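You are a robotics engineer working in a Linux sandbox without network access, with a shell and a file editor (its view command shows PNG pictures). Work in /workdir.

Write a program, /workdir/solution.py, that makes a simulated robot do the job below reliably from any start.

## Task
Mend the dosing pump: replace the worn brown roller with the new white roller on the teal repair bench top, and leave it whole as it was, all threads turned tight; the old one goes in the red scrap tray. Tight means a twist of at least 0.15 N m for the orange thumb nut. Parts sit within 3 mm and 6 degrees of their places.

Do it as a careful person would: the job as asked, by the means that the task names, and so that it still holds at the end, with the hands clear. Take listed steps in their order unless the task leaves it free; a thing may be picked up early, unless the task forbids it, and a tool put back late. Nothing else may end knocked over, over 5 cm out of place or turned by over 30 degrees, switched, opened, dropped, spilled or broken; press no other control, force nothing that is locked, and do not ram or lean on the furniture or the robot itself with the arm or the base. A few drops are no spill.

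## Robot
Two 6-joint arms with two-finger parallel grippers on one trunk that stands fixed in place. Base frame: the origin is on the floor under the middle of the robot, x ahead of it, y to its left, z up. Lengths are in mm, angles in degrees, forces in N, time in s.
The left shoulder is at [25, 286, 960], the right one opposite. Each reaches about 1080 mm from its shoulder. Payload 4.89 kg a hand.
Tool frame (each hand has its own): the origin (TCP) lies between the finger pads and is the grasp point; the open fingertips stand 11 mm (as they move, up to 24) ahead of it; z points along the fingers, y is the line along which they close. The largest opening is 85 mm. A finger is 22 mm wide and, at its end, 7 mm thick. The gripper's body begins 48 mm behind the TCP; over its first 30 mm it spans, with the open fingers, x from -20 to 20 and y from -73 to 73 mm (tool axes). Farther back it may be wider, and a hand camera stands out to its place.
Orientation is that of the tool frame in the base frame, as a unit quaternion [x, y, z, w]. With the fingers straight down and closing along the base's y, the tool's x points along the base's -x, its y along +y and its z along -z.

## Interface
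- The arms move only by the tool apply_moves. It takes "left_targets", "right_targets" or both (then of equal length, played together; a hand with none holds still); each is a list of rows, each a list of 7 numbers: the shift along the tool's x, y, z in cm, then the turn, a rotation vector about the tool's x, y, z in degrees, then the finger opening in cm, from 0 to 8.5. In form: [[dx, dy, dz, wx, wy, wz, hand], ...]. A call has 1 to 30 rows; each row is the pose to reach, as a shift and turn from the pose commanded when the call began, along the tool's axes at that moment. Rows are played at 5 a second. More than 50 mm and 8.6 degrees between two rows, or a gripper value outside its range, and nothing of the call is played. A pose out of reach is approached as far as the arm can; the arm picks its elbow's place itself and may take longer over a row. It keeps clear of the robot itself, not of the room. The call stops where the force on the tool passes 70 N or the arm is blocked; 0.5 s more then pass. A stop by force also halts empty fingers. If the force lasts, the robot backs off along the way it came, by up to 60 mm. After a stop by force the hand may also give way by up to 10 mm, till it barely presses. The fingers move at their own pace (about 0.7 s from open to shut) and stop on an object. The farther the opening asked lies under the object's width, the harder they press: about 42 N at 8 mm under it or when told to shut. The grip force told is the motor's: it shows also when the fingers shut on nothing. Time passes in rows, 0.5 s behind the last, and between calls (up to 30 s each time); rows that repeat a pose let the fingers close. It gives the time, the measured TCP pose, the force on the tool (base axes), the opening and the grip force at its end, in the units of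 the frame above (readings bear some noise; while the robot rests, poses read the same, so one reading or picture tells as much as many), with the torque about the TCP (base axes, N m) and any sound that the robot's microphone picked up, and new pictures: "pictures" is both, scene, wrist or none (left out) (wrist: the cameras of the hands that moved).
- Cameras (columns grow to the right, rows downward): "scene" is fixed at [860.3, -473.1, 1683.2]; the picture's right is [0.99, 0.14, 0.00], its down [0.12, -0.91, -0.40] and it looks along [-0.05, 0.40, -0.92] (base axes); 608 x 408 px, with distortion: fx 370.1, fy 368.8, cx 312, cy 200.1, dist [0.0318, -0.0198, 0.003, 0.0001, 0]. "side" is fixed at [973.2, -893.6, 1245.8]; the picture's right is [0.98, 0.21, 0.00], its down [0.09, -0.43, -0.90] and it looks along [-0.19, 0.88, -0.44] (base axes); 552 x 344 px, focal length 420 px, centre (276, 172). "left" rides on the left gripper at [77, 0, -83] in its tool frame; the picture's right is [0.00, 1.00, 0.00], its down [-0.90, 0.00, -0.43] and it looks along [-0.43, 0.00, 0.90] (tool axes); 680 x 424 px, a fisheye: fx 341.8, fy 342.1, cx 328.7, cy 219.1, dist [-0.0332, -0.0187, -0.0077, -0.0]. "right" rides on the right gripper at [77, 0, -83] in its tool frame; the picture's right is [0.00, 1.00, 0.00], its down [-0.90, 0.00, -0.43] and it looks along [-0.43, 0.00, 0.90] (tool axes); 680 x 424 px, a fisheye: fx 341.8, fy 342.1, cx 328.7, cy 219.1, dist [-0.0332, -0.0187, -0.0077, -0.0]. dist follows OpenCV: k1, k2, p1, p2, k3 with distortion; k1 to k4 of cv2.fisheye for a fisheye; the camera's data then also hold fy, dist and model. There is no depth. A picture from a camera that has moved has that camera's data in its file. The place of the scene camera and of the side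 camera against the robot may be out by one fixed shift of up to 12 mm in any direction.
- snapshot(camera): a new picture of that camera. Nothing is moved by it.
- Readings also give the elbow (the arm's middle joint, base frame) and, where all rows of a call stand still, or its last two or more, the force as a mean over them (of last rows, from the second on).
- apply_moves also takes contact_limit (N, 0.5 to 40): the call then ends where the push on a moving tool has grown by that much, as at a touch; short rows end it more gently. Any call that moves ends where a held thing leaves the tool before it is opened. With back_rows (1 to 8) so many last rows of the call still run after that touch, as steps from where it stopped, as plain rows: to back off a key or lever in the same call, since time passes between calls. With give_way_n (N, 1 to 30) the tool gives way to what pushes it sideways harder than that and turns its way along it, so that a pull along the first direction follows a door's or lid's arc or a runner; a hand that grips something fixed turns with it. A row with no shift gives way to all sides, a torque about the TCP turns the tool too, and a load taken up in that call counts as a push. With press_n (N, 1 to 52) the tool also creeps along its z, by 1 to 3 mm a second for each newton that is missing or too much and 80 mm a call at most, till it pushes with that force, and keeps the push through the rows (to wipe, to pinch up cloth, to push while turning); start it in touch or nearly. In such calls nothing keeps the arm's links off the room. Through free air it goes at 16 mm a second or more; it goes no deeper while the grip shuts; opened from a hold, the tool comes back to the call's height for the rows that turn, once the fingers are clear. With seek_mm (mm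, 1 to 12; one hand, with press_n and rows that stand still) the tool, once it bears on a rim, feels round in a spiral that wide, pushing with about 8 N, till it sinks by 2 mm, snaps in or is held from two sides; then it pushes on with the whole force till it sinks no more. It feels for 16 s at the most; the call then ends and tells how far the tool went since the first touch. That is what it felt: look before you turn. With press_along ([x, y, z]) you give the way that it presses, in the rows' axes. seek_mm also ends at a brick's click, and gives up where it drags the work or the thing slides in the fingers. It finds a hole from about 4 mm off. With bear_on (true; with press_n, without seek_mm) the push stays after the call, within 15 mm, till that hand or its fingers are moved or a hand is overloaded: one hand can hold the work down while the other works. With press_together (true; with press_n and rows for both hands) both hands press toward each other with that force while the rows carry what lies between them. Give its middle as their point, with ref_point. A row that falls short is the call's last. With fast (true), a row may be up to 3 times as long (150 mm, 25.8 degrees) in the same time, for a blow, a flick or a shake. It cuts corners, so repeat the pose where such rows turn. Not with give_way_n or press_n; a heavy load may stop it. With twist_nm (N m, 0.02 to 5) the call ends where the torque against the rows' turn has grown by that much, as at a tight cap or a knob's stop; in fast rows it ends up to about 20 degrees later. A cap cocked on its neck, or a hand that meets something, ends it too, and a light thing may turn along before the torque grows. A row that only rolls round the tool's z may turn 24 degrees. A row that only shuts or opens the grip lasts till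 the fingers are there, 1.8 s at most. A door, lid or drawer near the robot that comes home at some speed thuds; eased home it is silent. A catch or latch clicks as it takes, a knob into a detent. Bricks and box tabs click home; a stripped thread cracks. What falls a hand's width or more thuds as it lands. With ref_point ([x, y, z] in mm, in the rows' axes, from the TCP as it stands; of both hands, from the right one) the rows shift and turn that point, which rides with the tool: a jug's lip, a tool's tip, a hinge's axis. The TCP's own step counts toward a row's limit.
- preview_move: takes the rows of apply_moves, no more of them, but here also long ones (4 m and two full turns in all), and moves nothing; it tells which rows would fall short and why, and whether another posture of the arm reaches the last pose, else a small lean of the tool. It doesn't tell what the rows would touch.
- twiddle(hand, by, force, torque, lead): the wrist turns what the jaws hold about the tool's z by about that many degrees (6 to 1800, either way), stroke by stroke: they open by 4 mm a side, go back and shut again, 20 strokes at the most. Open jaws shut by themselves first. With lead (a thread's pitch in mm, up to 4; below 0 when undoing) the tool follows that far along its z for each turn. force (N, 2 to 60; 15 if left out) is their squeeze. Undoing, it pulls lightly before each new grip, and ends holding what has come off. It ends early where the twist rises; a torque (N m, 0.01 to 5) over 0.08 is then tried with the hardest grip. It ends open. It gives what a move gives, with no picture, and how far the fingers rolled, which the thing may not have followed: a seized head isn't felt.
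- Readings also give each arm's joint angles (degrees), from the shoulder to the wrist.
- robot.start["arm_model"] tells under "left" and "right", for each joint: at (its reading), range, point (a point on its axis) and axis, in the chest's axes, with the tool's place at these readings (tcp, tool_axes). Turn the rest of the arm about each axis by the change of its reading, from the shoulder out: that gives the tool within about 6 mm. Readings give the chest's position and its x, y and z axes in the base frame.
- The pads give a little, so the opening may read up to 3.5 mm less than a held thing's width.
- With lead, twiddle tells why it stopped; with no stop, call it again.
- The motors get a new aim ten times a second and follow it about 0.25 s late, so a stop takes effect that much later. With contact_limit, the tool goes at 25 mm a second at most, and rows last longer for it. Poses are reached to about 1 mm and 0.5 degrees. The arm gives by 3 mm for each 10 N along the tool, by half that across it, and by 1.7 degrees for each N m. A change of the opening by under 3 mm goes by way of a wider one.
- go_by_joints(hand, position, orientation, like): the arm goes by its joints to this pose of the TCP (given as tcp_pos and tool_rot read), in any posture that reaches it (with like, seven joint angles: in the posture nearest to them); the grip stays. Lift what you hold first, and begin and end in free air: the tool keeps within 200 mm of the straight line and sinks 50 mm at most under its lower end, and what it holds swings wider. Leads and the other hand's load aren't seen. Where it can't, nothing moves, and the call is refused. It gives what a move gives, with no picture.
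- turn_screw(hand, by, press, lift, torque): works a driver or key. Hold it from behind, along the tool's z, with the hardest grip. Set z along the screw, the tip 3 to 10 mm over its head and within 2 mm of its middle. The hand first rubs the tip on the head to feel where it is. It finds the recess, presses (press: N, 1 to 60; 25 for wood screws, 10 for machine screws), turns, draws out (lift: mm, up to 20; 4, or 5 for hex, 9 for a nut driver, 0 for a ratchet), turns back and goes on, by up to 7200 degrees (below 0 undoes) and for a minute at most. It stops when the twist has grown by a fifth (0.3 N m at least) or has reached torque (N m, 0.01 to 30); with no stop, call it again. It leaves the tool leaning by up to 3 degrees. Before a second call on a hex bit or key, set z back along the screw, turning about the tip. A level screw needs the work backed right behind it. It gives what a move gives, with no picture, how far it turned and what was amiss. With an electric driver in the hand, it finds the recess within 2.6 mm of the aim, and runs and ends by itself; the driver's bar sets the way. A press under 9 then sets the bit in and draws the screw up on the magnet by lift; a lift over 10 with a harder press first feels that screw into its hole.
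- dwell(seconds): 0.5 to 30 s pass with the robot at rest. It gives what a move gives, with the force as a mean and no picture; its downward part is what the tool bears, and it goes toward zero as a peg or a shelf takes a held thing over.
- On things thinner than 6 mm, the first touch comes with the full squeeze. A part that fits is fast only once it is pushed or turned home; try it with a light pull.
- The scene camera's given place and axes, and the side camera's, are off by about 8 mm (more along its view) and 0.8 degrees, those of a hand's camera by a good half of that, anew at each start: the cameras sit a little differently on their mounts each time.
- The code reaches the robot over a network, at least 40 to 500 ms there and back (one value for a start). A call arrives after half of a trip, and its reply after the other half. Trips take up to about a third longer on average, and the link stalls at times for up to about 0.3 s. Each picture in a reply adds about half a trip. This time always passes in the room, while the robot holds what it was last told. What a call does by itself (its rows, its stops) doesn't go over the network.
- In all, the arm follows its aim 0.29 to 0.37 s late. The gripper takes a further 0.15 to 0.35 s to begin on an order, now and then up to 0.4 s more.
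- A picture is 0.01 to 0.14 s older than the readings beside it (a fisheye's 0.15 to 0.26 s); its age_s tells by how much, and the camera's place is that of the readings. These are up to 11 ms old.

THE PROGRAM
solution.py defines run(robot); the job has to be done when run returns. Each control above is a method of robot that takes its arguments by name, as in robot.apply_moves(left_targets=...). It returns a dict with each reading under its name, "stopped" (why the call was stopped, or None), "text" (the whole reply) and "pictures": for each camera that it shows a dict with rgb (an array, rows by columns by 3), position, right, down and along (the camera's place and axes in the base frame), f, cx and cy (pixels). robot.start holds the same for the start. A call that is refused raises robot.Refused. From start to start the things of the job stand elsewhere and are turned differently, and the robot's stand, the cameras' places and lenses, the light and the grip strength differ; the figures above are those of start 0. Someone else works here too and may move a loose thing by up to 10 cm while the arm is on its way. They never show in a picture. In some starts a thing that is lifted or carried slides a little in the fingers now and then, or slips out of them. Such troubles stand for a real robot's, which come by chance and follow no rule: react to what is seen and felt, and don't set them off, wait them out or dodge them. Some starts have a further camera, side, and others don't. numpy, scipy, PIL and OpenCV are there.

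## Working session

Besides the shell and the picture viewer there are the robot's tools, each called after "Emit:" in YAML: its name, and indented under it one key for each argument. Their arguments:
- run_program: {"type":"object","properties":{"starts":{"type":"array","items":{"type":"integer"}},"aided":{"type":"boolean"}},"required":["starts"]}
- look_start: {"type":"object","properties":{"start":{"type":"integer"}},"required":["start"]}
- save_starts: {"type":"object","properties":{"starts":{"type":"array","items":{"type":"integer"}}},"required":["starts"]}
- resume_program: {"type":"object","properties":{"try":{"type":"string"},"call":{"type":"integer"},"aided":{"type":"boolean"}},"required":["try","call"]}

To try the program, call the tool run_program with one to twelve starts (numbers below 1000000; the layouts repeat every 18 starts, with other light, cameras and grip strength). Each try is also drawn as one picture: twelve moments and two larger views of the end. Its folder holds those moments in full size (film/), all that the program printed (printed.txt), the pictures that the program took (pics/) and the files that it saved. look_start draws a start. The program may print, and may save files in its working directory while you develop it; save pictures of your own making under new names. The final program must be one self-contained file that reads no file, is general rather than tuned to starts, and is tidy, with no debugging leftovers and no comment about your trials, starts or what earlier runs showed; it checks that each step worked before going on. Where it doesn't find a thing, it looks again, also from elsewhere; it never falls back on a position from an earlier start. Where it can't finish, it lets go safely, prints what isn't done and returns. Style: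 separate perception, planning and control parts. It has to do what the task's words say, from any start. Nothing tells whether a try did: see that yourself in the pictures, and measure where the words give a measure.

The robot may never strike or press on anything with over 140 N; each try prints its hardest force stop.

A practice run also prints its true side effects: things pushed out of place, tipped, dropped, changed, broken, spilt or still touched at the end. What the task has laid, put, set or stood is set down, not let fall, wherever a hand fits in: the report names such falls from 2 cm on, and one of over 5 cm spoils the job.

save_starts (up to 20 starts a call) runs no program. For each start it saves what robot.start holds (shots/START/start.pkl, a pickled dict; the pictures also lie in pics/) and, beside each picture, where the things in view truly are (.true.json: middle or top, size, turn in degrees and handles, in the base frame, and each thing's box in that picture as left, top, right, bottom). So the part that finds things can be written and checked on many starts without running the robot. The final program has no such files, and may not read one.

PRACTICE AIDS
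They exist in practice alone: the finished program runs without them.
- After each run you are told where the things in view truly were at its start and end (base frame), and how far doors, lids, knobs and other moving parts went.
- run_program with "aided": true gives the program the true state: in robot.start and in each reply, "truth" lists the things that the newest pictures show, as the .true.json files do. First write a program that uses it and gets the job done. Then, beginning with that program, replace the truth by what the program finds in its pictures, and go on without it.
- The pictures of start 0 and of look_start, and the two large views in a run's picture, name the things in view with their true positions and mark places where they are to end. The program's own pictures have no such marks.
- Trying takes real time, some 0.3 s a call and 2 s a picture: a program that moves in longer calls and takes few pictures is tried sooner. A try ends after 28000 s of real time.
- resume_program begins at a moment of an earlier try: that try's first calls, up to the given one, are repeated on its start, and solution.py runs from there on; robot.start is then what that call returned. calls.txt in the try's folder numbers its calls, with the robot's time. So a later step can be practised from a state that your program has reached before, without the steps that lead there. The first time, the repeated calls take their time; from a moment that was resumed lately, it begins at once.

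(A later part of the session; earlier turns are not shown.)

```bash
cd /workdir; ls; ls dev dev/src dev/data runs | head -120; wc -l dev/src/*
```

```text
dev
pics
runs
shots
solution.py
start0
dev:
a.py
cal.pkl
cal.py
core.py
data
data.py
exp6.py
exp7.py
exp8.py
lib0.py
m0.png
m1.png
main.py
mont.py
src
t1.py
t2.py
t3.py
t4.py
t5.py
t6.py
t7.py
t8.py

dev/data:
r7_0
r7_15
r7_4
r7_5
r8_1
r8_10
r8_11
r8_12
r8_13
r8_2
r8_3
r8_5
r8_6
r8_7
r8_8
r8_9

dev/src:
1_shapes.py
2_perception.py
3_planning.py
4_control.py
5_job.py

runs:
002_start0
003_start0
004_start0
005_start0
005_start1
006_start0
006_start10
006_start15
006_start16
006_start4
006_start5
007_start0
007_start15
007_start4
007_start5
008_start1
008_start10
008_start11
008_start12
008_start13
008_start2
008_start3
008_start5
008_start6
008_start7
008_start8
008_start9
  219 dev/src/1_shapes.py
  310 dev/src/2_perception.py
  371 dev/src/3_planning.py
  653 dev/src/4_control.py
   34 dev/src/5_job.py
 1587 total
```

```bash
cd /workdir/dev; cat src/1_shapes.py src/2_perception.py
```

```text
"""Mends the dosing pump: opens it, swaps the worn roller for the new one, closes it and tightens the nuts.

The right hand does the work and its camera does the measuring. The file has five parts: shapes, perception,
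planning, control and the job. Lengths are in mm, angles in degrees, forces in N and torques in N m.
"""
import itertools
from dataclasses import dataclass
from functools import cached_property, lru_cache

import cv2
import numpy as np
from scipy import ndimage
from scipy.spatial.transform import Rotation

# ======================================================================================================================
# Shapes: poses, and the build of the things and of the hand
# ======================================================================================================================

X, Y, Z = np.eye(3)


def length(v):
    return np.linalg.norm(v, axis=-1)


def unit(v):
    return v / np.maximum(length(v), 1e-9)[..., None]


def wrapped(angle, period=360):
    return (angle + period / 2) % period - period / 2


def bearing(v):
    return np.degrees(np.arctan2(v[1], v[0]))


def angle_between(a, b):
    return np.degrees(np.arccos(np.clip(unit(a) @ unit(b), -1, 1)))


def turned(axis, angle=1.0):
    return cv2.Rodrigues(np.radians(angle) * np.asarray(axis, float))[0]


def rotation_vector(R):
    return Rotation.from_matrix(R).as_rotvec(degrees=True)


def swing(a, b):
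    """The shortest rotation that takes direction a to direction b."""
    return turned(unit(np.cross(a, b)), angle_between(a, b))


def pointing_down(heading, lean=0.0):
    """Tool axes with the fingers down and the camera facing the heading; lean tips the fingers that way."""
    return turned(Z, heading) @ turned(Y, 180 - lean)


class Pose:
    """A position p and axes R."""

    def __init__(self, p=(0, 0, 0), R=np.eye(3)):
        self.p, self.R = np.array(p, float), np.array(R, float)

    def __mul__(self, other):
        return Pose(self.apply(other.p), self.R @ other.R)

    def inverse(self):
        return Pose(-self.R.T @ self.p, self.R.T)

    def apply(self, points):
        return np.asarray(points) @ self.R.T + self.p

    def raised(self, height):
        return Pose(self.p + height * Z, self.R)

    def nudged(self, twist):
        """Shifted by twist[:3] and turned on the spot by the rotation vector twist[3:]."""
        return Pose(self.p + twist[:3], turned(twist[3:]) @ self.R)

    def toward(self, other, share):
        return self.nudged(share * np.r_[other.p - self.p, rotation_vector(other.R @ self.R.T)])

    @property
    def axis(self):
        return self.R[:, 2]

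    @property
    def yaw(self):
        return bearing(self.R[:, 0])

    @property
    def tilt(self):
        return angle_between(self.axis, Z)


def cylinder(radius, low, high, at=(0, 0), corners=40):
    around = np.arange(corners) * 2 * np.pi / corners
    rim = np.c_[np.cos(around), np.sin(around)] * radius + at
    return np.vstack([np.c_[rim, np.full(corners, z)] for z in {low, high}])


def block(x, y, z, step=np.inf):
    """A box as its corners or, with a step, as a grid of points."""
    sides = [np.unique(np.linspace(a, b, 2 + int(abs(b - a) / step))) for a, b in (x, y, z)]
    return np.array(list(itertools.product(*sides)))


def rounded_block(x, y, z, radius):
    ball = unit(np.array([d for d in itertools.product((0, 0.5, 1), repeat=3) if max(d) == 1]))
    corners = block(x, y, z)
    outward = np.sign(corners - corners.mean(0))
    return (corners[:, None] + radius * outward[:, None] * (ball - 1)).reshape(-1, 3)


def both_sides(solid, axis=0):
    return [solid, solid * (1 - 2 * np.eye(3)[axis])]


@dataclass(frozen=True, eq=False)
class Shape:
    """A thing as a union of convex solids, in a frame at the middle of its foot."""
    colour: str
    solids: list            # what shows in its outline
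    holes: list = ()        # rims of the openings that show from above
    unseen: list = ()       # further solids that take up room
    symmetry: int = 0       # the turn about z that brings it onto itself; 0 if it is round
    reversible: bool = False
    width: float = 0        # between the fingers
    band: tuple = (0, 0)    # the heights between which the fingers hold it
    depth: float = 0        # how far the fingertips like to pass the middle of that band
    entry: float = 0        # how far above its seat it meets its pins

    @cached_property
    def bulk(self):
        return [*self.solids, *self.unseen]

    @cached_property
    def points(self):
        return np.vstack(self.bulk)

    @cached_property
    def middle(self):
        return (self.points.min(0) + self.points.max(0)) / 2

    @cached_property
    def radius(self):
        return length(self.points - self.middle).max()


# The pump's frame lies on the bench under the rotor, x along the row of studs and y toward the motor housing.
STUD_X, PIN_RADIUS, PIN_ANGLES = 56, 18.9, (-90, 30, 150)
PINS = [turned(Z, angle) @ X * PIN_RADIUS for angle in PIN_ANGLES]
ROLLER_SEAT, DISC_SEAT, COVER_SEAT, NUT_SEAT = 33, 59, 65, 74
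NUT_TOP, THREAD_PITCH, THREAD_LENGTH = 14, 1.0, 6.0
LABEL = np.array([38.7, 84.3, 51.4])

NUT = Shape('orange', [cylinder(13, 5.3, NUT_TOP), cylinder(7, 0, 6)], holes=[cylinder(6, 15, 15)],
            width=26, band=(5.3, NUT_TOP), depth=6, entry=12)
COVER = Shape('pale', [block((-68, 68), (-28, 28), (0, 9), step=12)], symmetry=180, reversible=True,
              width=56, band=(0, 9), depth=2.5, entry=21)
DISC = Shape('blue', [cylinder(27, 5, 6), cylinder(8, 6, 20)], unseen=[cylinder(27, 0, 6)],
             holes=[cylinder(2.85, 6, 6, pin[:2], corners=16) for pin in PINS], symmetry=120,
             width=17, band=(7, 19), depth=4.5, entry=6)
WHITE_ROLLER, BROWN_ROLLER = (Shape(colour, [cylinder(9.85, 0, 26.2)], reversible=True,
                                    width=19.5, band=(0, 26), depth=3, entry=32) for colour in ('pale', 'brown'))
TRAY = Shape('red', [rounded_block((-65, 65), (-50, 50), (0, 26), 3)], symmetry=180)
TRAY_FLOOR = 4
TRAY_BULK = [block((-65, 65), (-50, 50), (0, TRAY_FLOOR)), *both_sides(block((61, 65), (-50, 50), (0, 26))),
             *both_sides(block((-65, 65), (46, 50), (0, 26)), axis=1)]
PUMP = Shape('not teal',
             [rounded_block((-75.4, 75.4), (-60.5, 112.5), (2.5, 22), 4),
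              rounded_block((-75.4, 75.4), (56.3, 112.5), (10, 51), 3.8),
              *both_sides(rounded_block((46, 66), (-28, 28), (20, COVER_SEAT), 1.7))],
             unseen=[block((-68, 68), (-47, 56), (0, 28)), cylinder(28, 0, ROLLER_SEAT),
                     *both_sides(block((27.5, 35), (-68, 0), (0, 49))), *both_sides(block((26, 37), (-50, -41), (0, 51))),
                     *[np.vstack([block((28, 45), (0, 0), (0, 54)) @ turned(Z, a).T for a in (first, first + 20)])
                       for first in range(0, 180, 20)],
                     *both_sides(cylinder(3, 0, 86, (STUD_X, 0), corners=12))])
PIN_SOLIDS = [cylinder(2.5, 0, COVER_SEAT, pin[:2], corners=12) for pin in PINS]

FULL_OPENING = 85
PAD_HALF_WIDTH, PAD_LENGTH, PAD_THICKNESS = 11, 38, 7
CAMERA_ON_HAND = Pose((77, 0, -83), np.array([Y, (-0.9025, 0, -0.4307), (-0.4307, 0, 0.9025)]).T)


def fingertip(opening):
    """How far the fingertips stand ahead of the TCP."""
    return float(np.interp(opening, (20, 26, 40, 56, 70, 85), (24, 23.7, 22.6, 19.9, 16.5, 11.3)))


@lru_cache(maxsize=None)
def finger_solids(opening):
    """The pads, the backs of the fingers and their links, in the tool frame."""
    tip, face = fingertip(opening), opening / 2
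    root, back = tip - PAD_LENGTH, face + PAD_THICKNESS
    pad = block((-PAD_HALF_WIDTH, PAD_HALF_WIDTH), (face, back), (root, tip), step=4.5)
    spine = np.vstack([block((-7, 7), (back, back + 3), (tip - 5, tip - 5), step=5),
                       block((-8, 8), (back, back + 9), (root, root), step=5)])
    links = np.vstack([block((-17, 17), (face + 2, face + 34), (root - 2, root - 2), step=9),
                       block((-20, 20), (12, 73), (-80, -80), step=15)])
    return [side for solid in (pad, spine, links) for side in both_sides(solid, axis=1)]


HAND_BODY = np.vstack([block((-20, 20), (-73, 73), (-48, -48), step=14), block((55, 100), (-22, 22), (-110, -65), step=20),
                       *[cylinder(radius, z, z, corners=18) for radius, z in ((48, -80), (50, -130), (58, -185), (60, -240))]])


@dataclass(eq=False)
class Thing:
    name: str
    shape: Shape
    pose: Pose = None       # None while it is in the hand or its place isn't known
    seat: Pose = None       # its place in the pump's frame
    mounted: bool = False   # it sits on the pump and moves with it
    last_seen: np.ndarray = None


# ======================================================================================================================
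# Perception: outlines of known shapes, laid on the colour edges in the pictures
# ======================================================================================================================

# Lowest and highest hue, least saturation and least brightness of the strong colours.
HUES = {'orange': (11, 42, 0.45, 35), 'brown': (12, 40, 0.35, 15), 'blue': (205, 250, 0.5, 25),
        'red': (-20, 11, 0.5, 40), 'yellow': (46, 72, 0.45, 90), 'teal': (150, 198, 0.28, 25)}
# The mix of red, green and blue that falls most clearly at the edge of each colour.
CONTRAST = {'orange': (1, 0, -1), 'brown': (0, 1, -1), 'blue': (0, -1, 1), 'red': (1, -1, 0),
            'pale': (1, -0.4, -0.3), 'not teal': (1, -0.5, -0.4)}
# The ways in which a pose may be off, each as large as its likely error: on a level support, and in free space.
LEVEL_MOVES = np.array([[5, 0, 0, 0, 0, 0], [0, 5, 0, 0, 0, 0], [0, 0, 0, 0, 0, 8.]])
FREE_MOVES = np.diag([5, 5, 5, 20, 20, 20.])
MOUNT_ERROR = np.array([4, 4, 4, 0.5, 0.5, 0.5])
GOOD_MATCH = 0.75


class View:
    """A picture with its camera. For a hand camera, mount corrects its place and opening tells where the fingers are."""

    def __init__(self, picture, mount=np.zeros(6), opening=None):
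        self.rgb = cv2.GaussianBlur(np.asarray(picture['rgb'], np.float32), (0, 0), 0.6)
        self.f = picture['f']
        self.K = np.array([[self.f, 0, picture['cx']], [0, picture.get('fy', self.f), picture['cy']], [0, 0, 1]], float)
        self.fisheye = picture.get('model') == 'fisheye'
        self.dist = np.array(picture.get('dist', np.zeros(5)), float)
        axes = np.array([picture['right'], picture['down'], picture['along']]).T
        self.stated = Pose(picture['position'], Rotation.from_matrix(axes).as_matrix())
        self.tool = self.stated * CAMERA_ON_HAND.inverse()
        self.remount(mount)
        self.visible = np.ones(self.rgb.shape[:2], bool)
        if opening is not None:
            self.visible = ~self.silhouette([self.tool.apply(solid) for solid in finger_solids(round(opening))])
        self._masks, self._edges = {}, {}

    def remount(self, mount):
        self.pose = self.stated * Pose().nudged(mount)

    def pixels(self, points):
        q = self.pose.inverse().apply(np.atleast_2d(points))
        aside = np.maximum(length(q[:, :2]), 1e-9)
        off_axis = np.minimum(np.arctan2(aside, q[:, 2]), 1.3 if self.fisheye else 0.9)
        if self.fisheye:
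            radius = off_axis * np.polyval([*self.dist[3::-1], 1], off_axis ** 2)
            flat = q[:, :2] * (radius / aside)[:, None]
        else:
            k1, k2, p1, p2, k3 = self.dist
            x, y = (q[:, :2] * (np.tan(off_axis) / aside)[:, None]).T
            r2 = x * x + y * y
            gain = np.polyval([k3, k2, k1, 1], r2)
            flat = np.c_[x * gain + 2 * p1 * x * y + p2 * (r2 + 2 * x * x), y * gain + p1 * (r2 + 2 * y * y) + 2 * p2 * x * y]
        return flat * np.diag(self.K)[:2] + self.K[:2, 2]

    def rays(self, pixels):
        """Lines of sight through the pixels, in the camera's axes."""
        pixels = np.array(pixels, float).reshape(-1, 1, 2)
        if not len(pixels):
            return np.zeros((0, 3))
        undistort = cv2.fisheye.undistortPoints if self.fisheye else cv2.undistortPoints
        flat = undistort(pixels, self.K, self.dist)[:, 0]
        return unit(np.c_[flat, np.ones(len(flat))])

    def sight(self, pixel):
        """The line of sight through one pixel, in the base's axes."""
        return self.pose.R @ self.rays(pixel)[0]

    def at_height(self, pixel, z):
        sight = self.sight(pixel)
        return self.pose.p + sight * (z - self.pose.p[2]) / min(sight[2], -0.05)

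    def scale(self, point):
        """Pixels to a millimetre at that point."""
        return self.f / length(point - self.pose.p)

    def shows(self, mask, points):
        """For each point, whether it falls on the mask."""
        column, row = np.round(self.pixels(points)).astype(int).T
        inside = (column >= 0) & (column < mask.shape[1]) & (row >= 0) & (row < mask.shape[0])
        return inside & mask[np.where(inside, row, 0), np.where(inside, column, 0)]

    def silhouette(self, solids):
        canvas = np.zeros(self.rgb.shape[:2], np.uint8)
        for solid in solids:
            cv2.fillConvexPoly(canvas, cv2.convexHull(np.round(self.pixels(solid)).astype(np.int32)), 1)
        return canvas > 0

    def mask(self, colour):
        if colour not in self._masks:
            self._masks[colour] = self._classify(colour) & self.visible
        return self._masks[colour]

    def _classify(self, colour):
        hue, saturation, value = cv2.split(cv2.cvtColor(self.rgb, cv2.COLOR_RGB2HSV))

        def within(low, high, least_saturation, least_value):
            return ((hue - low) % 360 <= high - low) & (saturation >= least_saturation) & (value >= least_value)

        if colour not in ('teal', 'not teal', 'pale'):
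            return within(*HUES[colour])
        teal = within(*HUES['teal'])
        washed_out = saturation < (np.percentile(saturation[teal], 65) if teal.any() else 0.42) - 0.1
        if colour == 'pale':
            return washed_out & (value > 55)
        teal &= ~washed_out
        return teal if colour == 'teal' else ~teal

    def edges(self, colour):
        """Rays through the border of that colour, each set to a fraction of a pixel."""
        if colour not in self._edges:
            self._edges[colour] = self.rays(self._border(ndimage.binary_opening(self.mask(colour)), CONTRAST[colour]))
        return self._edges[colour]

    def _border(self, region, contrast):
        rows, columns = (index[:30000] for index in np.nonzero(region & ~ndimage.binary_erosion(region, border_value=1)))
        if not len(rows):
            return []
        soft = cv2.GaussianBlur(region.astype(np.float32), (0, 0), 1.5)
        outward = -unit(np.c_[cv2.Sobel(soft, -1, 1, 0)[rows, columns], cv2.Sobel(soft, -1, 0, 1)[rows, columns]])
        steps = np.arange(-5, 4.6, 0.5)
        across = (np.c_[columns, rows][:, None] + steps[:, None] * outward[:, None]).astype(np.float32)

        def sampled(image):
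            return cv2.remap(image.astype(np.float32), across, None, cv2.INTER_LINEAR, borderMode=cv2.BORDER_REPLICATE)

        fall = np.maximum(-np.diff(sampled(self.rgb @ contrast)), 0)
        steepest = 3 + fall[:, 3:-3].argmax(1)
        fall *= np.abs(np.arange(fall.shape[1]) - steepest[:, None]) <= 3
        offset = fall @ (steps[1:] - 0.25) / np.maximum(fall.sum(1), 1e-6)
        sound = (fall.sum(1) > 5) & (sampled(self.visible)[:, 8:-2].min(1) > 0.5)
        return (np.c_[columns, rows] + offset[:, None] * outward)[sound]

    def blobs(self, mask):
        """The middle pixel and the area of each patch of the mask."""
        _, _, stats, middles = cv2.connectedComponentsWithStats(ndimage.binary_opening(mask).astype(np.uint8))
        return [(middle, area) for middle, area in zip(middles[1:], stats[1:, cv2.CC_STAT_AREA]) if area >= 8]


def outline_distance(shape, pose, view, rays):
    """How many pixels each ray passes outside the shape's outline; below 0 inside it."""
    seen = view.pose.inverse() * pose
    ahead = unit(seen.apply(shape.middle))
    aside = unit(np.cross(Y, ahead))
    axes = np.array([aside, np.cross(ahead, aside), ahead]).T

    def flattened(points):
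        points = points @ axes
        return view.f * points[:, :2] / np.maximum(points[:, 2], 0.05 * length(points))[:, None]

    def outside(solid):
        corners = flattened(seen.apply(solid))
        corners = corners[cv2.convexHull(corners.astype(np.float32), returnPoints=False)[:, 0]]
        normals = unit((np.roll(corners, -1, 0) - corners)[:, ::-1] * (1, -1))
        return (spots @ normals.T - (corners * normals).sum(1)).max(1)

    spots = flattened(rays)
    distance = np.min([outside(solid) for solid in shape.solids], axis=0)
    if seen.axis @ ahead < -0.2:
        distance = np.max([distance, *(-outside(rim) for rim in shape.holes)], axis=0)
    return distance


def edges_near(shape, pose, view, gate, most=300):
    """The edge rays of the shape's colour within so many pixels of its outline."""
    rays = view.edges(shape.colour)
    middle = view.pose.inverse().apply(pose.apply(shape.middle))
    cone = np.arcsin(min(shape.radius / length(middle), 1)) + gate / view.f
    rays = rays[rays @ unit(middle) > np.cos(cone)]
    rays = rays[np.abs(outline_distance(shape, pose, view, rays)) < gate]
    return rays[::1 + len(rays) // most]


def robust_solve(residuals, start, softness, rounds=7):
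    """Gauss-Newton that gives little weight to outliers. The unknowns are scaled to about 1 and drawn lightly to 0."""
    x, identity = np.array(start, float), np.eye(len(start))
    for _ in range(rounds):
        r = residuals(x)
        slopes = np.array([(residuals(x + 1e-3 * e) - r) / 1e-3 for e in identity])
        weighted = slopes / (1 + (r / softness) ** 2)
        step = np.linalg.solve(weighted @ slopes.T + 2 * identity, -(weighted @ r + 2 * x))
        x += step
        if length(step) < 0.004:
            break
    return x


def fit(shape, pose, views, moves=LEVEL_MOVES, gates=(12, 3)):
    """The pose, reached by the given moves, that lays the shape's outline best on the edges in the views."""
    x = np.zeros(len(moves))
    for gate in gates:
        edges = [(view, edges_near(shape, pose.nudged(x @ moves), view, gate)) for view in views]
        x = robust_solve(lambda x: np.concatenate([outline_distance(shape, pose.nudged(x @ moves), view, rays)
                                                   for view, rays in edges]), x, gate / 4)
    return pose.nudged(x @ moves)


def match(shape, pose, view):
    """The share of the outline's inside that has the shape's colour, less that share in a strip around it."""
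    corners = view.pixels(pose.apply(shape.points))
    low, high = corners.min(0).astype(int) - 8, corners.max(0).astype(int) + 8
    step = 1 + int(np.prod(high - low) ** 0.5 / 70)
    pixels = np.mgrid[low[0]:high[0]:step, low[1]:high[1]:step].reshape(2, -1).T
    in_picture = ((pixels >= 0) & (pixels < view.visible.shape[::-1])).all(1)
    pixels = pixels[in_picture]
    pixels = pixels[view.visible[pixels[:, 1], pixels[:, 0]]]
    distance = outline_distance(shape, pose, view, view.rays(pixels))
    coloured = view.mask(shape.colour)[pixels[:, 1], pixels[:, 0]]
    inside, around = coloured[distance < -1], coloured[(distance > 1.5) & (distance < 6)]
    if in_picture.mean() < 0.5 or len(inside) < 15 or len(around) < 10:
        return 0.0
    return inside.mean() - around.mean()


def support(shape, pose, views):
    """A count of the edge points on the outline, to choose between rival poses of one shape."""
    return sum(np.exp(-outline_distance(shape, pose, view, edges_near(shape, pose, view, 3, most=9999)) ** 2).sum()
               for view in views)


def best_fit(shape, guesses, views, moves=LEVEL_MOVES, gates=(30, 10, 3)):
    return max((fit(shape, guess, views, moves, gates) for guess in guesses), key=lambda pose: support(shape, pose, views))


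def assembly(parts):
    """The pump's shape together with the parts mounted on it."""
    return Shape(PUMP.colour, PUMP.solids + [part.seat.apply(solid) for part in parts for solid in part.shape.solids])


def spot_pump(view):
    """The rough pose of the whole pump from its nuts, knob and label, or None. The nuts' spacing gives the distance."""
    oranges, best, least = view.blobs(view.mask('orange')), None, 15
    for (left, left_area), (right, right_area) in itertools.permutations(sorted(oranges, key=lambda b: -b[1])[:20], 2):
        a, b = (view.at_height(pixel, view.pose.p[2] - 1) - view.pose.p for pixel in (left, right))
        middle = view.pose.p + (a + b) / 2 * 2 * STUD_X / length(a - b)
        nut_area = np.pi * (13 * view.scale(middle)) ** 2
        if not all(0.35 < area / nut_area < 1.7 for area in (left_area, right_area)):
            continue
        pose = Pose(middle - (NUT_SEAT + 10) * Z, turned(Z, bearing(b - a)))
        miss = sum(min((length(pixel - view.pixels(pose.apply(point))[0]) for pixel, _ in view.blobs(view.mask(colour))),
                       default=np.inf) for colour, point in (('yellow', LABEL), ('blue', (DISC_SEAT + 15) * Z)))
        if miss / view.scale(middle) / 2 < least:
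            best, least = pose, miss / view.scale(middle) / 2
    return best


def calibrate(views, pump, whole):
    """The hand camera's mount and the pump's pose, solved together from views taken with the hand turned and leaned."""
    def unpack(x):
        for view in views:
            view.remount(x[:6] * MOUNT_ERROR)
        pose = pump.nudged(np.r_[x[6:9] * 15, 0, 0, x[9] * 3])
        return [(NUT, pose * Pose((side * STUD_X, 0, NUT_SEAT))) for side in (-1, 1)] + [(whole, pose)]

    def residuals(x):
        placed = unpack(x)
        return np.concatenate([outline_distance(*placed[i], view, rays) for view, i, rays in edges])

    x = np.zeros(10)
    for gate, count in ((45, 2), (12, 2), (5, 3), (2.5, 3)):
        edges = [(view, i, edges_near(shape, pose, view, gate, most=200))
                 for i, (shape, pose) in enumerate(unpack(x)[:count]) for view in views]
        x = robust_solve(residuals, x, gate / 4)
    return x[:6] * MOUNT_ERROR, unpack(x)[-1][1], np.median(np.abs(residuals(x)))


def sightings(shape, view, level, known):
    """Pixels of the patches that have the shape's colour and about its size, outside the known solids."""
    area = np.prod(np.ptp(shape.points, axis=0)[:2])
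    found = view.blobs(view.mask(shape.colour) & ~ndimage.binary_dilation(view.silhouette(known), iterations=2))
    return [pixel for pixel, size in found if 0.2 < size / area / view.scale(view.at_height(pixel, level + 10)) ** 2 < 3.5]


def crossing(views, pixels):
    """The point nearest to the lines of sight through the pixels, and by how much they miss it."""
    across = [np.eye(3) - np.outer(view.sight(pixel), view.sight(pixel)) for view, pixel in zip(views, pixels)]
    point = np.linalg.lstsq(sum(across), sum(a @ view.pose.p for a, view in zip(across, views)), rcond=None)[0]
    return point, max(length(a @ (point - view.pose.p)) for a, view in zip(across, views))


def any_pose(shape, middle, views):
    """The pose of a part that may stand, lie or lean, from two or more views."""
    attitudes = [turned(Z, spin) for spin in range(0, shape.symmetry or 1, 30)]
    if shape is not COVER:
        tilt = 40 if shape is DISC else 90
        attitudes += [turned(Z, spin) @ turned(Y, tilt) for spin in range(0, 180 if shape.reversible else 360, 45)]
    if not shape.reversible:
        attitudes.append(turned(Y, 180))
    pose = best_fit(shape, [Pose(middle - R @ shape.middle, R) for R in attitudes], views, FREE_MOVES)
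    if shape is DISC:
        pose = best_fit(shape, [pose * Pose(R=turned(Z, spin)) for spin in range(0, 120, 20)], views, FREE_MOVES, (8, 3))
    return flipped(shape, pose) if shape.reversible and pose.tilt > 90 else pose


def flipped(shape, pose):
    return pose * Pose(2 * shape.middle, turned(Y, 180))


def in_hand(shape, held, view):
    """Where a held part shows in the tool frame. It can slide between the pads, and pitch or spin there."""
    x, y, z = view.tool.R.T
    pose = view.tool * held
    moves = np.array([[*x, 0, 0, 0], [*2 * z, 0, 0, 0], [*0.3 * y, 0, 0, 0], [0, 0, 0, *2 * y], [0, 0, 0, *2 * pose.axis]])
    pose = fit(shape, pose, [view], moves, gates=(16, 6, 3))
    return view.tool.inverse() * pose, match(shape, pose, view)


def brown_share(view, pose):
    """How much of the top of a roller at that pose shows brown."""
    return view.shows(view.mask('brown'), pose.apply(cylinder(6.5, 26, 26, corners=24))).mean()
```

```bash
cd /workdir/dev; cat src/3_planning.py
```

```text
# ======================================================================================================================
# Planning: what stands where, what the arm reaches, and poses and paths that keep the hand clear
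# ======================================================================================================================

LEANS = (0, 22, 12, 30, -15, -30, -45, -60)
LOWEST_LEAN, HIGHEST_LEAN = -66, 31
WRIST_RANGE = 168
CARRY_HEIGHT, TRAVEL_MARGIN = 36, 12


class Kinematics:
    """The arm in closed form: a pan joint, two links in one plane and a wrist of three joints."""

    def __init__(self, start, side):
        chest = Pose(start['chest position'], np.array(start['chest axes']).T)
        model = start['arm_model'][side]
        point, axis, tcp = chest.apply(model['point']), np.array(model['axis']) @ chest.R.T, chest.apply(model['tcp'])
        self.shoulder = point[0]
        self.span = sum(length(np.cross(point[b] - point[a], axis[1])) for a, b in ((1, 3), (3, 4)))
        self.offset = (point[5] - point[0]) @ axis[1]
        self.wrist_link, self.hand_link = (abs((tcp - point[5]) @ axis[joint]) for joint in (5, 6))

    def outward(self, point):
        return bearing(point - self.shoulder)

    def _wrist(self, p, fingers):
        """The first wrist joint in the arm's plane, and the way from it to the tool's axis."""
        centre = p - self.hand_link * fingers
        pan = self.outward(centre) - np.degrees(np.arcsin(self.offset / max(length((centre - self.shoulder)[:2]), 200)))
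        normal = turned(Z, pan) @ Y
        link = unit(np.cross(fingers, normal))
        return centre - self.offset * normal - self.wrist_link * link, link

    def roll(self, tool):
        """The angle of the last joint."""
        return bearing(self._wrist(tool.p, tool.axis)[1] @ tool.R * (-1, 1, 1))

    def with_roll(self, p, fingers, roll):
        link = self._wrist(p, fingers)[1]
        return Pose(p, np.array([-link, np.cross(link, fingers), fingers]).T @ turned(Z, roll))

    def reaches(self, tool, level):
        wrist = self._wrist(tool.p, tool.axis)[0]
        return (300 < length(wrist - self.shoulder) < self.span - 7 and wrist[2] > level + 135
                and abs(self.roll(tool)) <= WRIST_RANGE + 3)


class Bench:
    """The bench top around the pump: its level, and which ground has been seen to be bare."""
    SIZE, CELL = 1300, 4

    def __init__(self, pump):
        self.level = pump.p[2]
        self.corner = pump.p[:2] - self.SIZE / 2
        count = self.SIZE // self.CELL
        self.cells = self.corner + (np.indices((count, count))[::-1].reshape(2, -1).T + 0.5) * self.CELL
        self.bare = np.zeros((count, count), bool)

    def add_view(self, view):
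        points = np.c_[self.cells, np.full(len(self.cells), self.level)]
        steep = unit(points - view.pose.p)[:, 2] < -0.35
        self.bare |= (steep & view.shows(ndimage.binary_erosion(view.mask('teal')), points)).reshape(self.bare.shape)

    def footprint(self, solid):
        return cv2.convexHull(np.round(solid[:, :2] - self.corner).astype(np.int32))

    def account_for(self, thing):
        """The ground under a known thing, and the little that it hides, holds nothing else."""
        canvas = np.zeros(self.bare.shape, np.uint8)
        cv2.fillConvexPoly(canvas, self.footprint(thing.pose.apply(thing.shape.points)) // self.CELL, 1)
        self.bare |= ndimage.binary_dilation(canvas, iterations=4)

    def near_bare(self, point):
        return self.bare.ravel()[length(self.cells - point[:2]) < 22].any()

    def strange_heights(self):
        """Ground that never showed bare may hold something that rises steeply from its edge."""
        bare = ndimage.binary_closing(self.bare, iterations=2)
        top = np.full(bare.shape, 120, np.float32)
        if bare.any():
            cv2.fillConvexPoly(top, cv2.convexHull(cv2.findNonZero(bare.astype(np.uint8))), 270)
        heights = np.minimum(2.5 * self.CELL * ndimage.distance_transform_edt(~bare), top).astype(np.float32)
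        return self.level + cv2.resize(heights, (self.SIZE, self.SIZE), interpolation=cv2.INTER_NEAREST)


class Relief:
    """The height of whatever stands on the bench, millimetre by millimetre."""

    def __init__(self, bench, solids):
        self.level, self.corner = bench.level, bench.corner
        known = np.zeros((bench.SIZE, bench.SIZE), np.float32)
        for solid in sorted(solids, key=lambda solid: solid[:, 2].max()):
            cv2.fillConvexPoly(known, bench.footprint(solid), float(solid[:, 2].max()))
        self._maps = {0: np.maximum(known, bench.strange_heights())}

    def height(self, points, spread=0):
        """The greatest height within the spread of each point."""
        if spread not in self._maps:
            self._maps[spread] = cv2.dilate(self._maps[0], cv2.getStructuringElement(cv2.MORPH_ELLIPSE, (2 * spread + 1,) * 2))
        column, row = np.clip(np.round(np.atleast_2d(points)[:, :2] - self.corner), 0, Bench.SIZE - 1).astype(int).T
        return self._maps[spread][row, column]

    def gap(self, points, spread):
        return (points[:, 2] - self.height(points, spread)).min()

    def has_room(self, tool, openings):
        """Whether the hand fits at that pose, and so anywhere straight above it, at each of the openings."""
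        return (all(self.gap(tool.apply(np.vstack(finger_solids(round(opening)))), 1) >= 1 for opening in openings)
                and self.gap(tool.apply(HAND_BODY), 8) >= 6)

    def rise_to_travel(self, tool, carried):
        """How far the hand, with the solids that it carries, has to rise from that pose to move about freely."""
        points = tool.apply(np.vstack([HAND_BODY, *carried]))
        return max(0, TRAVEL_MARGIN - self.gap(points, 12), self.level + CARRY_HEIGHT - points[:, 2].min())


class Planner:
    """Plans for the scene as it stands. A grip is given as "held", the part's pose in the tool frame."""

    def __init__(self, kinematics, relief, pump):
        self.kinematics, self.relief, self.pump = kinematics, relief, pump

    def headings(self, favourite=None, step=15):
        favourite = self.pump.yaw + 90 if favourite is None else favourite
        return [favourite + turn for turn in sorted(range(step - 180, 181, step), key=abs)]

    def can_work_at(self, tool, openings, rise=30):
        return (self.relief.has_room(tool, openings)
                and all(self.kinematics.reaches(tool.raised(height), self.relief.level) for height in (0, rise)))

    def path(self, start, goal, carried, stride):
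        """Poses that lead up, across just clear of everything, and down to the goal, within the wrist's range."""
        rolls = [self.kinematics.roll(pose) for pose in (start, goal)]
        steps = max(length((goal.p - start.p)[:2]) / stride, (abs(rolls[1] - rolls[0]) + angle_between(start.axis, goal.axis)) / 7)
        poses = [self.kinematics.with_roll(start.p + share * (goal.p - start.p), unit(start.axis + share * (goal.axis - start.axis)),
                                           rolls[0] + share * (rolls[1] - rolls[0]))
                 for share in np.linspace(0, 1, 2 + int(steps))]
        if steps < 0.3:
            return [goal]
        rises = ndimage.maximum_filter1d([self.relief.rise_to_travel(pose, carried) for pose in poses], 3)
        return [pose.raised(rise) for pose, rise in zip(poses, rises)] + [goal]

    def viewpoints(self, point, distance):
        """Up to two poses from which the camera sees the point from clearly different sides."""
        found = []
        for lean, heading in itertools.product((0, 20, 30), self.headings()):
            R = pointing_down(heading, lean)
            tool = Pose(point - distance * R[:, 2], R)
            tool = tool.raised(self.relief.rise_to_travel(tool, finger_solids(FULL_OPENING)))
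            sight = unit(point - (tool * CAMERA_ON_HAND).p)
            if (tool.p[2] < point[2] + distance + 70 and self.kinematics.reaches(tool, self.relief.level)
                    and all(angle_between(sight, other) > 28 for _, other in found)):
                found.append((tool, sight))
            if len(found) == 2:
                break
        return [tool for tool, _ in found]

    def grasp(self, part, next_places):
        """A tool pose and opening to take the part so that next_places(held) has an answer, or None."""
        shape, tip = part.shape, fingertip(part.shape.width)
        for lean, spare in itertools.product(LEANS, (16, 9)):
            tried = 0
            for deeper, aside in itertools.product((0, -2, 3, -4, -6), (0, 4, -4, 8, -8, 11, -11)):
                for R in self._attitudes(part, lean):
                    grip_point = part.pose.apply(np.mean(shape.band) * Z)
                    tool = Pose(grip_point - R @ (aside, 0, tip - shape.depth - deeper), R)
                    held = tool.inverse() * part.pose
                    if self._holds_well(shape, held) and self.can_work_at(tool, (shape.width + spare, shape.width), shape.entry + 10):
                        if next_places(held) is not None:
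                            return tool, shape.width + spare
                        tried += 1
                        if part.pose.tilt < 5:
                            break
                if tried >= (3 if part.pose.tilt < 5 else 70):
                    break
        return None

    def _attitudes(self, part, lean):
        """Tool axes whose fingers close across the part."""
        shape, pose = part.shape, part.pose
        if shape is COVER:
            across = [pose.R[:, 1], -pose.R[:, 1]]
        elif 5 <= pose.tilt <= 175:
            across = [side * unit(np.cross(pose.axis, Z)) for side in (1, -1)]
        else:
            hole_in_view = [pose.yaw + angle + 180 for angle in PIN_ANGLES] if shape is DISC else []
            return [pointing_down(heading, lean) for heading in hole_in_view + self.headings()]
        attitudes = [pointing_down(bearing(line) - 90, lean) for line in across]
        return sorted((swing(R[:, 1], line) @ R for R, line in zip(attitudes, across)),
                      key=lambda R: abs(self.kinematics.roll(Pose(pose.p, R))))

    @staticmethod
    def _holds_well(shape, held):
        """Whether enough of the part's band lies between the pads."""
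        x, _, z = held.apply(np.outer(np.linspace(*shape.band, 20), Z)).T
        share = np.mean((np.abs(x) < PAD_HALF_WIDTH - 0.5) & (z < fingertip(shape.width) - 0.5))
        return share * np.ptp(shape.band) >= min(0.6 * np.ptp(shape.band), 9)

    def on_seat(self, part, held):
        """The tool pose that has the held part on its seat in the pump, or None."""
        shape, seat = part.shape, self.pump * part.seat
        if shape is NUT and (angle_between(held.axis, -Z) > 2.5 or length(held.apply(NUT_TOP * Z)[:2]) > 1.5):
            return None
        inward = bearing(self.pump.p - seat.p) if shape is WHITE_ROLLER else None
        tools = [seat * Pose(R=turned(Z, spin)) * held.inverse() for spin in range(0, 360, shape.symmetry or 360)]
        if shape.symmetry:
            tools.sort(key=lambda tool: abs(self.kinematics.roll(tool)))
        else:
            spins = [heading - bearing(tools[0].R[:, 1]) + 90 for heading in self.headings(inward)]
            tools = [seat * Pose(R=turned(Z, spin)) * held.inverse() for spin in spins]
        return next((tool for tool in tools if tool.axis[2] < -0.85
                     and self.can_work_at(tool, (shape.width + 8, shape.width), shape.entry + 15)), None)

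    def on_bench(self, part, held, wish, tilt=0):
        """A tool pose that sets the held part down at that tilt, on bare bench near the wish, or None."""
        shape, level = part.shape, self.relief.level
        around = block((-200, 200), (-200, 200), (0, 0), step=15)
        spots = wish + around[np.argsort(length(around))]
        spots = spots[self.relief.height(spots, 44) < level + 1]
        headings = self.headings(self.pump.yaw, 90) if shape is COVER else self.headings(step=30)
        for lean, spot, heading in itertools.product(self._leans(shape, held, tilt), spots[:200], headings):
            tool = self._standing(shape, held, pointing_down(heading, lean), spot, level)
            if (self.relief.height((tool * held).apply(shape.points), 22).max() < level + 1
                    and self.can_work_at(tool, (shape.width + 16, shape.width), 60)):
                return tool
        return None

    def in_tray(self, part, held, tray, tilt=0):
        """A tool pose that sets the held part down at that tilt on the tray's floor, or None."""
        inside = block((-36, 36), (-22, 22), (0, 0), step=12)
        spots = tray.apply(inside[np.argsort(length(inside))])
        headings = self.headings(self.kinematics.outward(tray.p), step=30)
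        for lean, spot, heading in itertools.product(self._leans(part.shape, held, tilt), spots, headings):
            tool = self._standing(part.shape, held, pointing_down(heading, lean), spot, tray.p[2] + TRAY_FLOOR)
            if self.can_work_at(tool, (part.shape.width + 12,), 45):
                return tool
        return None

    def _leans(self, shape, held, tilt):
        """The leans of the tool that give the held part that tilt and let it meet the ground before the fingers do."""
        upright = np.degrees(np.arctan2(-held.axis[0], -held.axis[2]))
        fingers = np.vstack(finger_solids(round(shape.width)))
        leans = {round(wrapped(upright + side * tilt, 180 if shape.reversible else 360), 1) for side in (1, -1)}
        return [lean for lean in leans if LOWEST_LEAN <= lean <= HIGHEST_LEAN
                and self._standing(shape, held, pointing_down(0, lean), np.zeros(3), 0).apply(fingers)[:, 2].min() >= 1]

    @staticmethod
    def _standing(shape, held, R, spot, level):
        """The tool pose with axes R that has the part's middle over the spot and its lowest point on the level."""
        placed = Pose(R=R) * held
        return Pose([*(spot - placed.apply(shape.middle))[:2], level - placed.apply(shape.points)[:, 2].min()], R)


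class Scene:
    """The things of the job and what is known of their places."""

    def __init__(self, pump):
        self.pump, self.bench = Thing('pump', PUMP), Bench(pump)
        self.tray, self.new_roller = Thing('scrap tray', TRAY), Thing('white roller', WHITE_ROLLER)
        self.nuts = [Thing(f'{name} thumb nut', NUT, seat=Pose((side * STUD_X, 0, NUT_SEAT)), mounted=True)
                     for name, side in (('left', -1), ('right', 1))]
        self.cover = Thing('cover', COVER, seat=Pose(COVER_SEAT * Z), mounted=True)
        self.disc = Thing('rotor disc', DISC, seat=Pose(DISC_SEAT * Z), mounted=True)
        self.rollers = [Thing('roller', WHITE_ROLLER, seat=Pose(pin + ROLLER_SEAT * Z), mounted=True) for pin in PINS]
        self.parts = [*self.nuts, self.cover, self.disc, *self.rollers, self.new_roller]
        self.place_pump(pump)

    def place_pump(self, pose):
        self.pump.pose = pose
        for part in self.parts:
            if part.mounted:
                part.pose = pose * part.seat

    def turn_rotor(self, angle):
        for part in (self.disc, *self.rollers):
            part.seat = Pose(R=turned(Z, angle)) * part.seat
        self.place_pump(self.pump.pose)

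    def pump_outline(self):
        return assembly([part for part in (*self.nuts, self.cover) if part.mounted])

    def solids(self, things):
        return [thing.pose.apply(solid) for thing in things if thing.pose
                for solid in (TRAY_BULK if thing is self.tray else thing.shape.bulk)]

    def relief(self, without=None):
        things = [thing for thing in (self.pump, self.tray, *self.parts) if thing.pose]
        for thing in things:
            self.bench.account_for(thing)
        pins = [(self.pump.pose * Pose(R=self.disc.seat.R)).apply(pin) for pin in PIN_SOLIDS]
        return Relief(self.bench, self.solids([thing for thing in things if thing is not without]) + pins)

    def over_pump(self, point, margin=0):
        local = self.pump.pose.inverse().apply(point)[:2]
        return ((local > PUMP.points.min(0)[:2] - margin) & (local < PUMP.points.max(0)[:2] + margin)).all()

    def in_tray(self, point):
        return bool(self.tray.pose) and (np.abs(self.tray.pose.inverse().apply(point)[:2]) < (61, 46)).all()

    def track_pump(self, view):
        """Follows the pump in a close view. False if it isn't about where it was."""
        shape, old = self.pump_outline(), self.pump.pose
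        new = fit(shape, old, [view], gates=(14, 6, 2.5))
        if support(shape, new, [view]) < 130:
            return False
        self.place_pump(old.toward(new, 0.6) if length(new.p - old.p) < 0.8 else new)
        return True

    def find_pump(self, view):
        """Finds the pump again by its label, in a view from high up."""
        shape, old = self.pump_outline(), self.pump.pose
        labels = [view.at_height(pixel, old.p[2] + LABEL[2]) for pixel, _ in view.blobs(view.mask('yellow'))]
        guesses = [Pose(label - R @ LABEL, R) for label in labels[:4] for R in (turned(Z, a) @ old.R for a in range(0, 360, 20))]
        pose = best_fit(shape, [old, *guesses], [view])
        if match(shape, pose, view) < 0.5:
            return False
        self.place_pump(pose)
        return True

    def find_tray(self, view):
        found = sightings(TRAY, view, self.bench.level, [])
        middles = [view.at_height(pixel, self.bench.level + 13) - 13 * Z for pixel in found]
        guesses = [Pose(middle, turned(Z, yaw)) for middle in middles for yaw in (0, 45, 90, 135)]
        pose = best_fit(TRAY, guesses, [view]) if guesses else None
        if pose is None or match(TRAY, pose, view) < 0.6:
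            return False
        self.tray.pose = pose
        return True

    def confirm(self, part, view):
        """Refines the place of a loose part. False if it isn't about where it was."""
        pose = fit(part.shape, part.pose, [view])
        if length(pose.p - part.pose.p) > 5 or match(part.shape, pose, view) < GOOD_MATCH - 0.2 * (part.shape is BROWN_ROLLER):
            return False
        part.pose = pose
        return True

    def sightings(self, part, view):
        """Patches that may be the part and aren't explained by other things."""
        colours = {'pale': ('pale', 'not teal'), 'brown': ('orange',)}.get(part.shape.colour, (part.shape.colour,))
        others = [thing for thing in (self.pump, *self.parts) if thing is not part and thing.shape.colour in colours]
        return sightings(part.shape, view, self.bench.level, self.solids(others))

    def plausible(self, point):
        """Whether a part could rest at that point, as against a drawing of one on something upright."""
        height = point[2] - self.bench.level
        return -5 < height < (115 if self.over_pump(point, 30) else 40) and self.bench.near_bare(point)

    def recognise(self, part, views):
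        """The part's pose from two views, or None."""
        pairs = itertools.product(*(self.sightings(part, view) for view in views))
        crossings = sorted((crossing(views, pair) for pair in pairs), key=lambda found: found[1])
        for middle, miss in [found for found in crossings if self.plausible(found[0])][:4]:
            if miss < 3 + part.shape.radius / 4:
                pose = any_pose(part.shape, middle, views)
                if np.mean([match(part.shape, pose, view) for view in views]) > GOOD_MATCH - 0.2:
                    return self._at_rest(part.shape, pose, views)
        return None

    def _at_rest(self, shape, pose, views):
        """A part that seems to stand on the bench stands on it exactly."""
        if pose.tilt > 10 or abs(pose.p[2] - self.bench.level) > 4:
            return pose
        return fit(shape, Pose([*pose.p[:2], self.bench.level], swing(pose.axis, Z) @ pose.R), views)

    def off_seat(self, part):
        """How far the part is from its seat: sideways, upward and in tilt."""
        x, y, z = part.pose.p - (self.pump.pose * part.seat).p
        return np.hypot(x, y), z, part.pose.tilt
```

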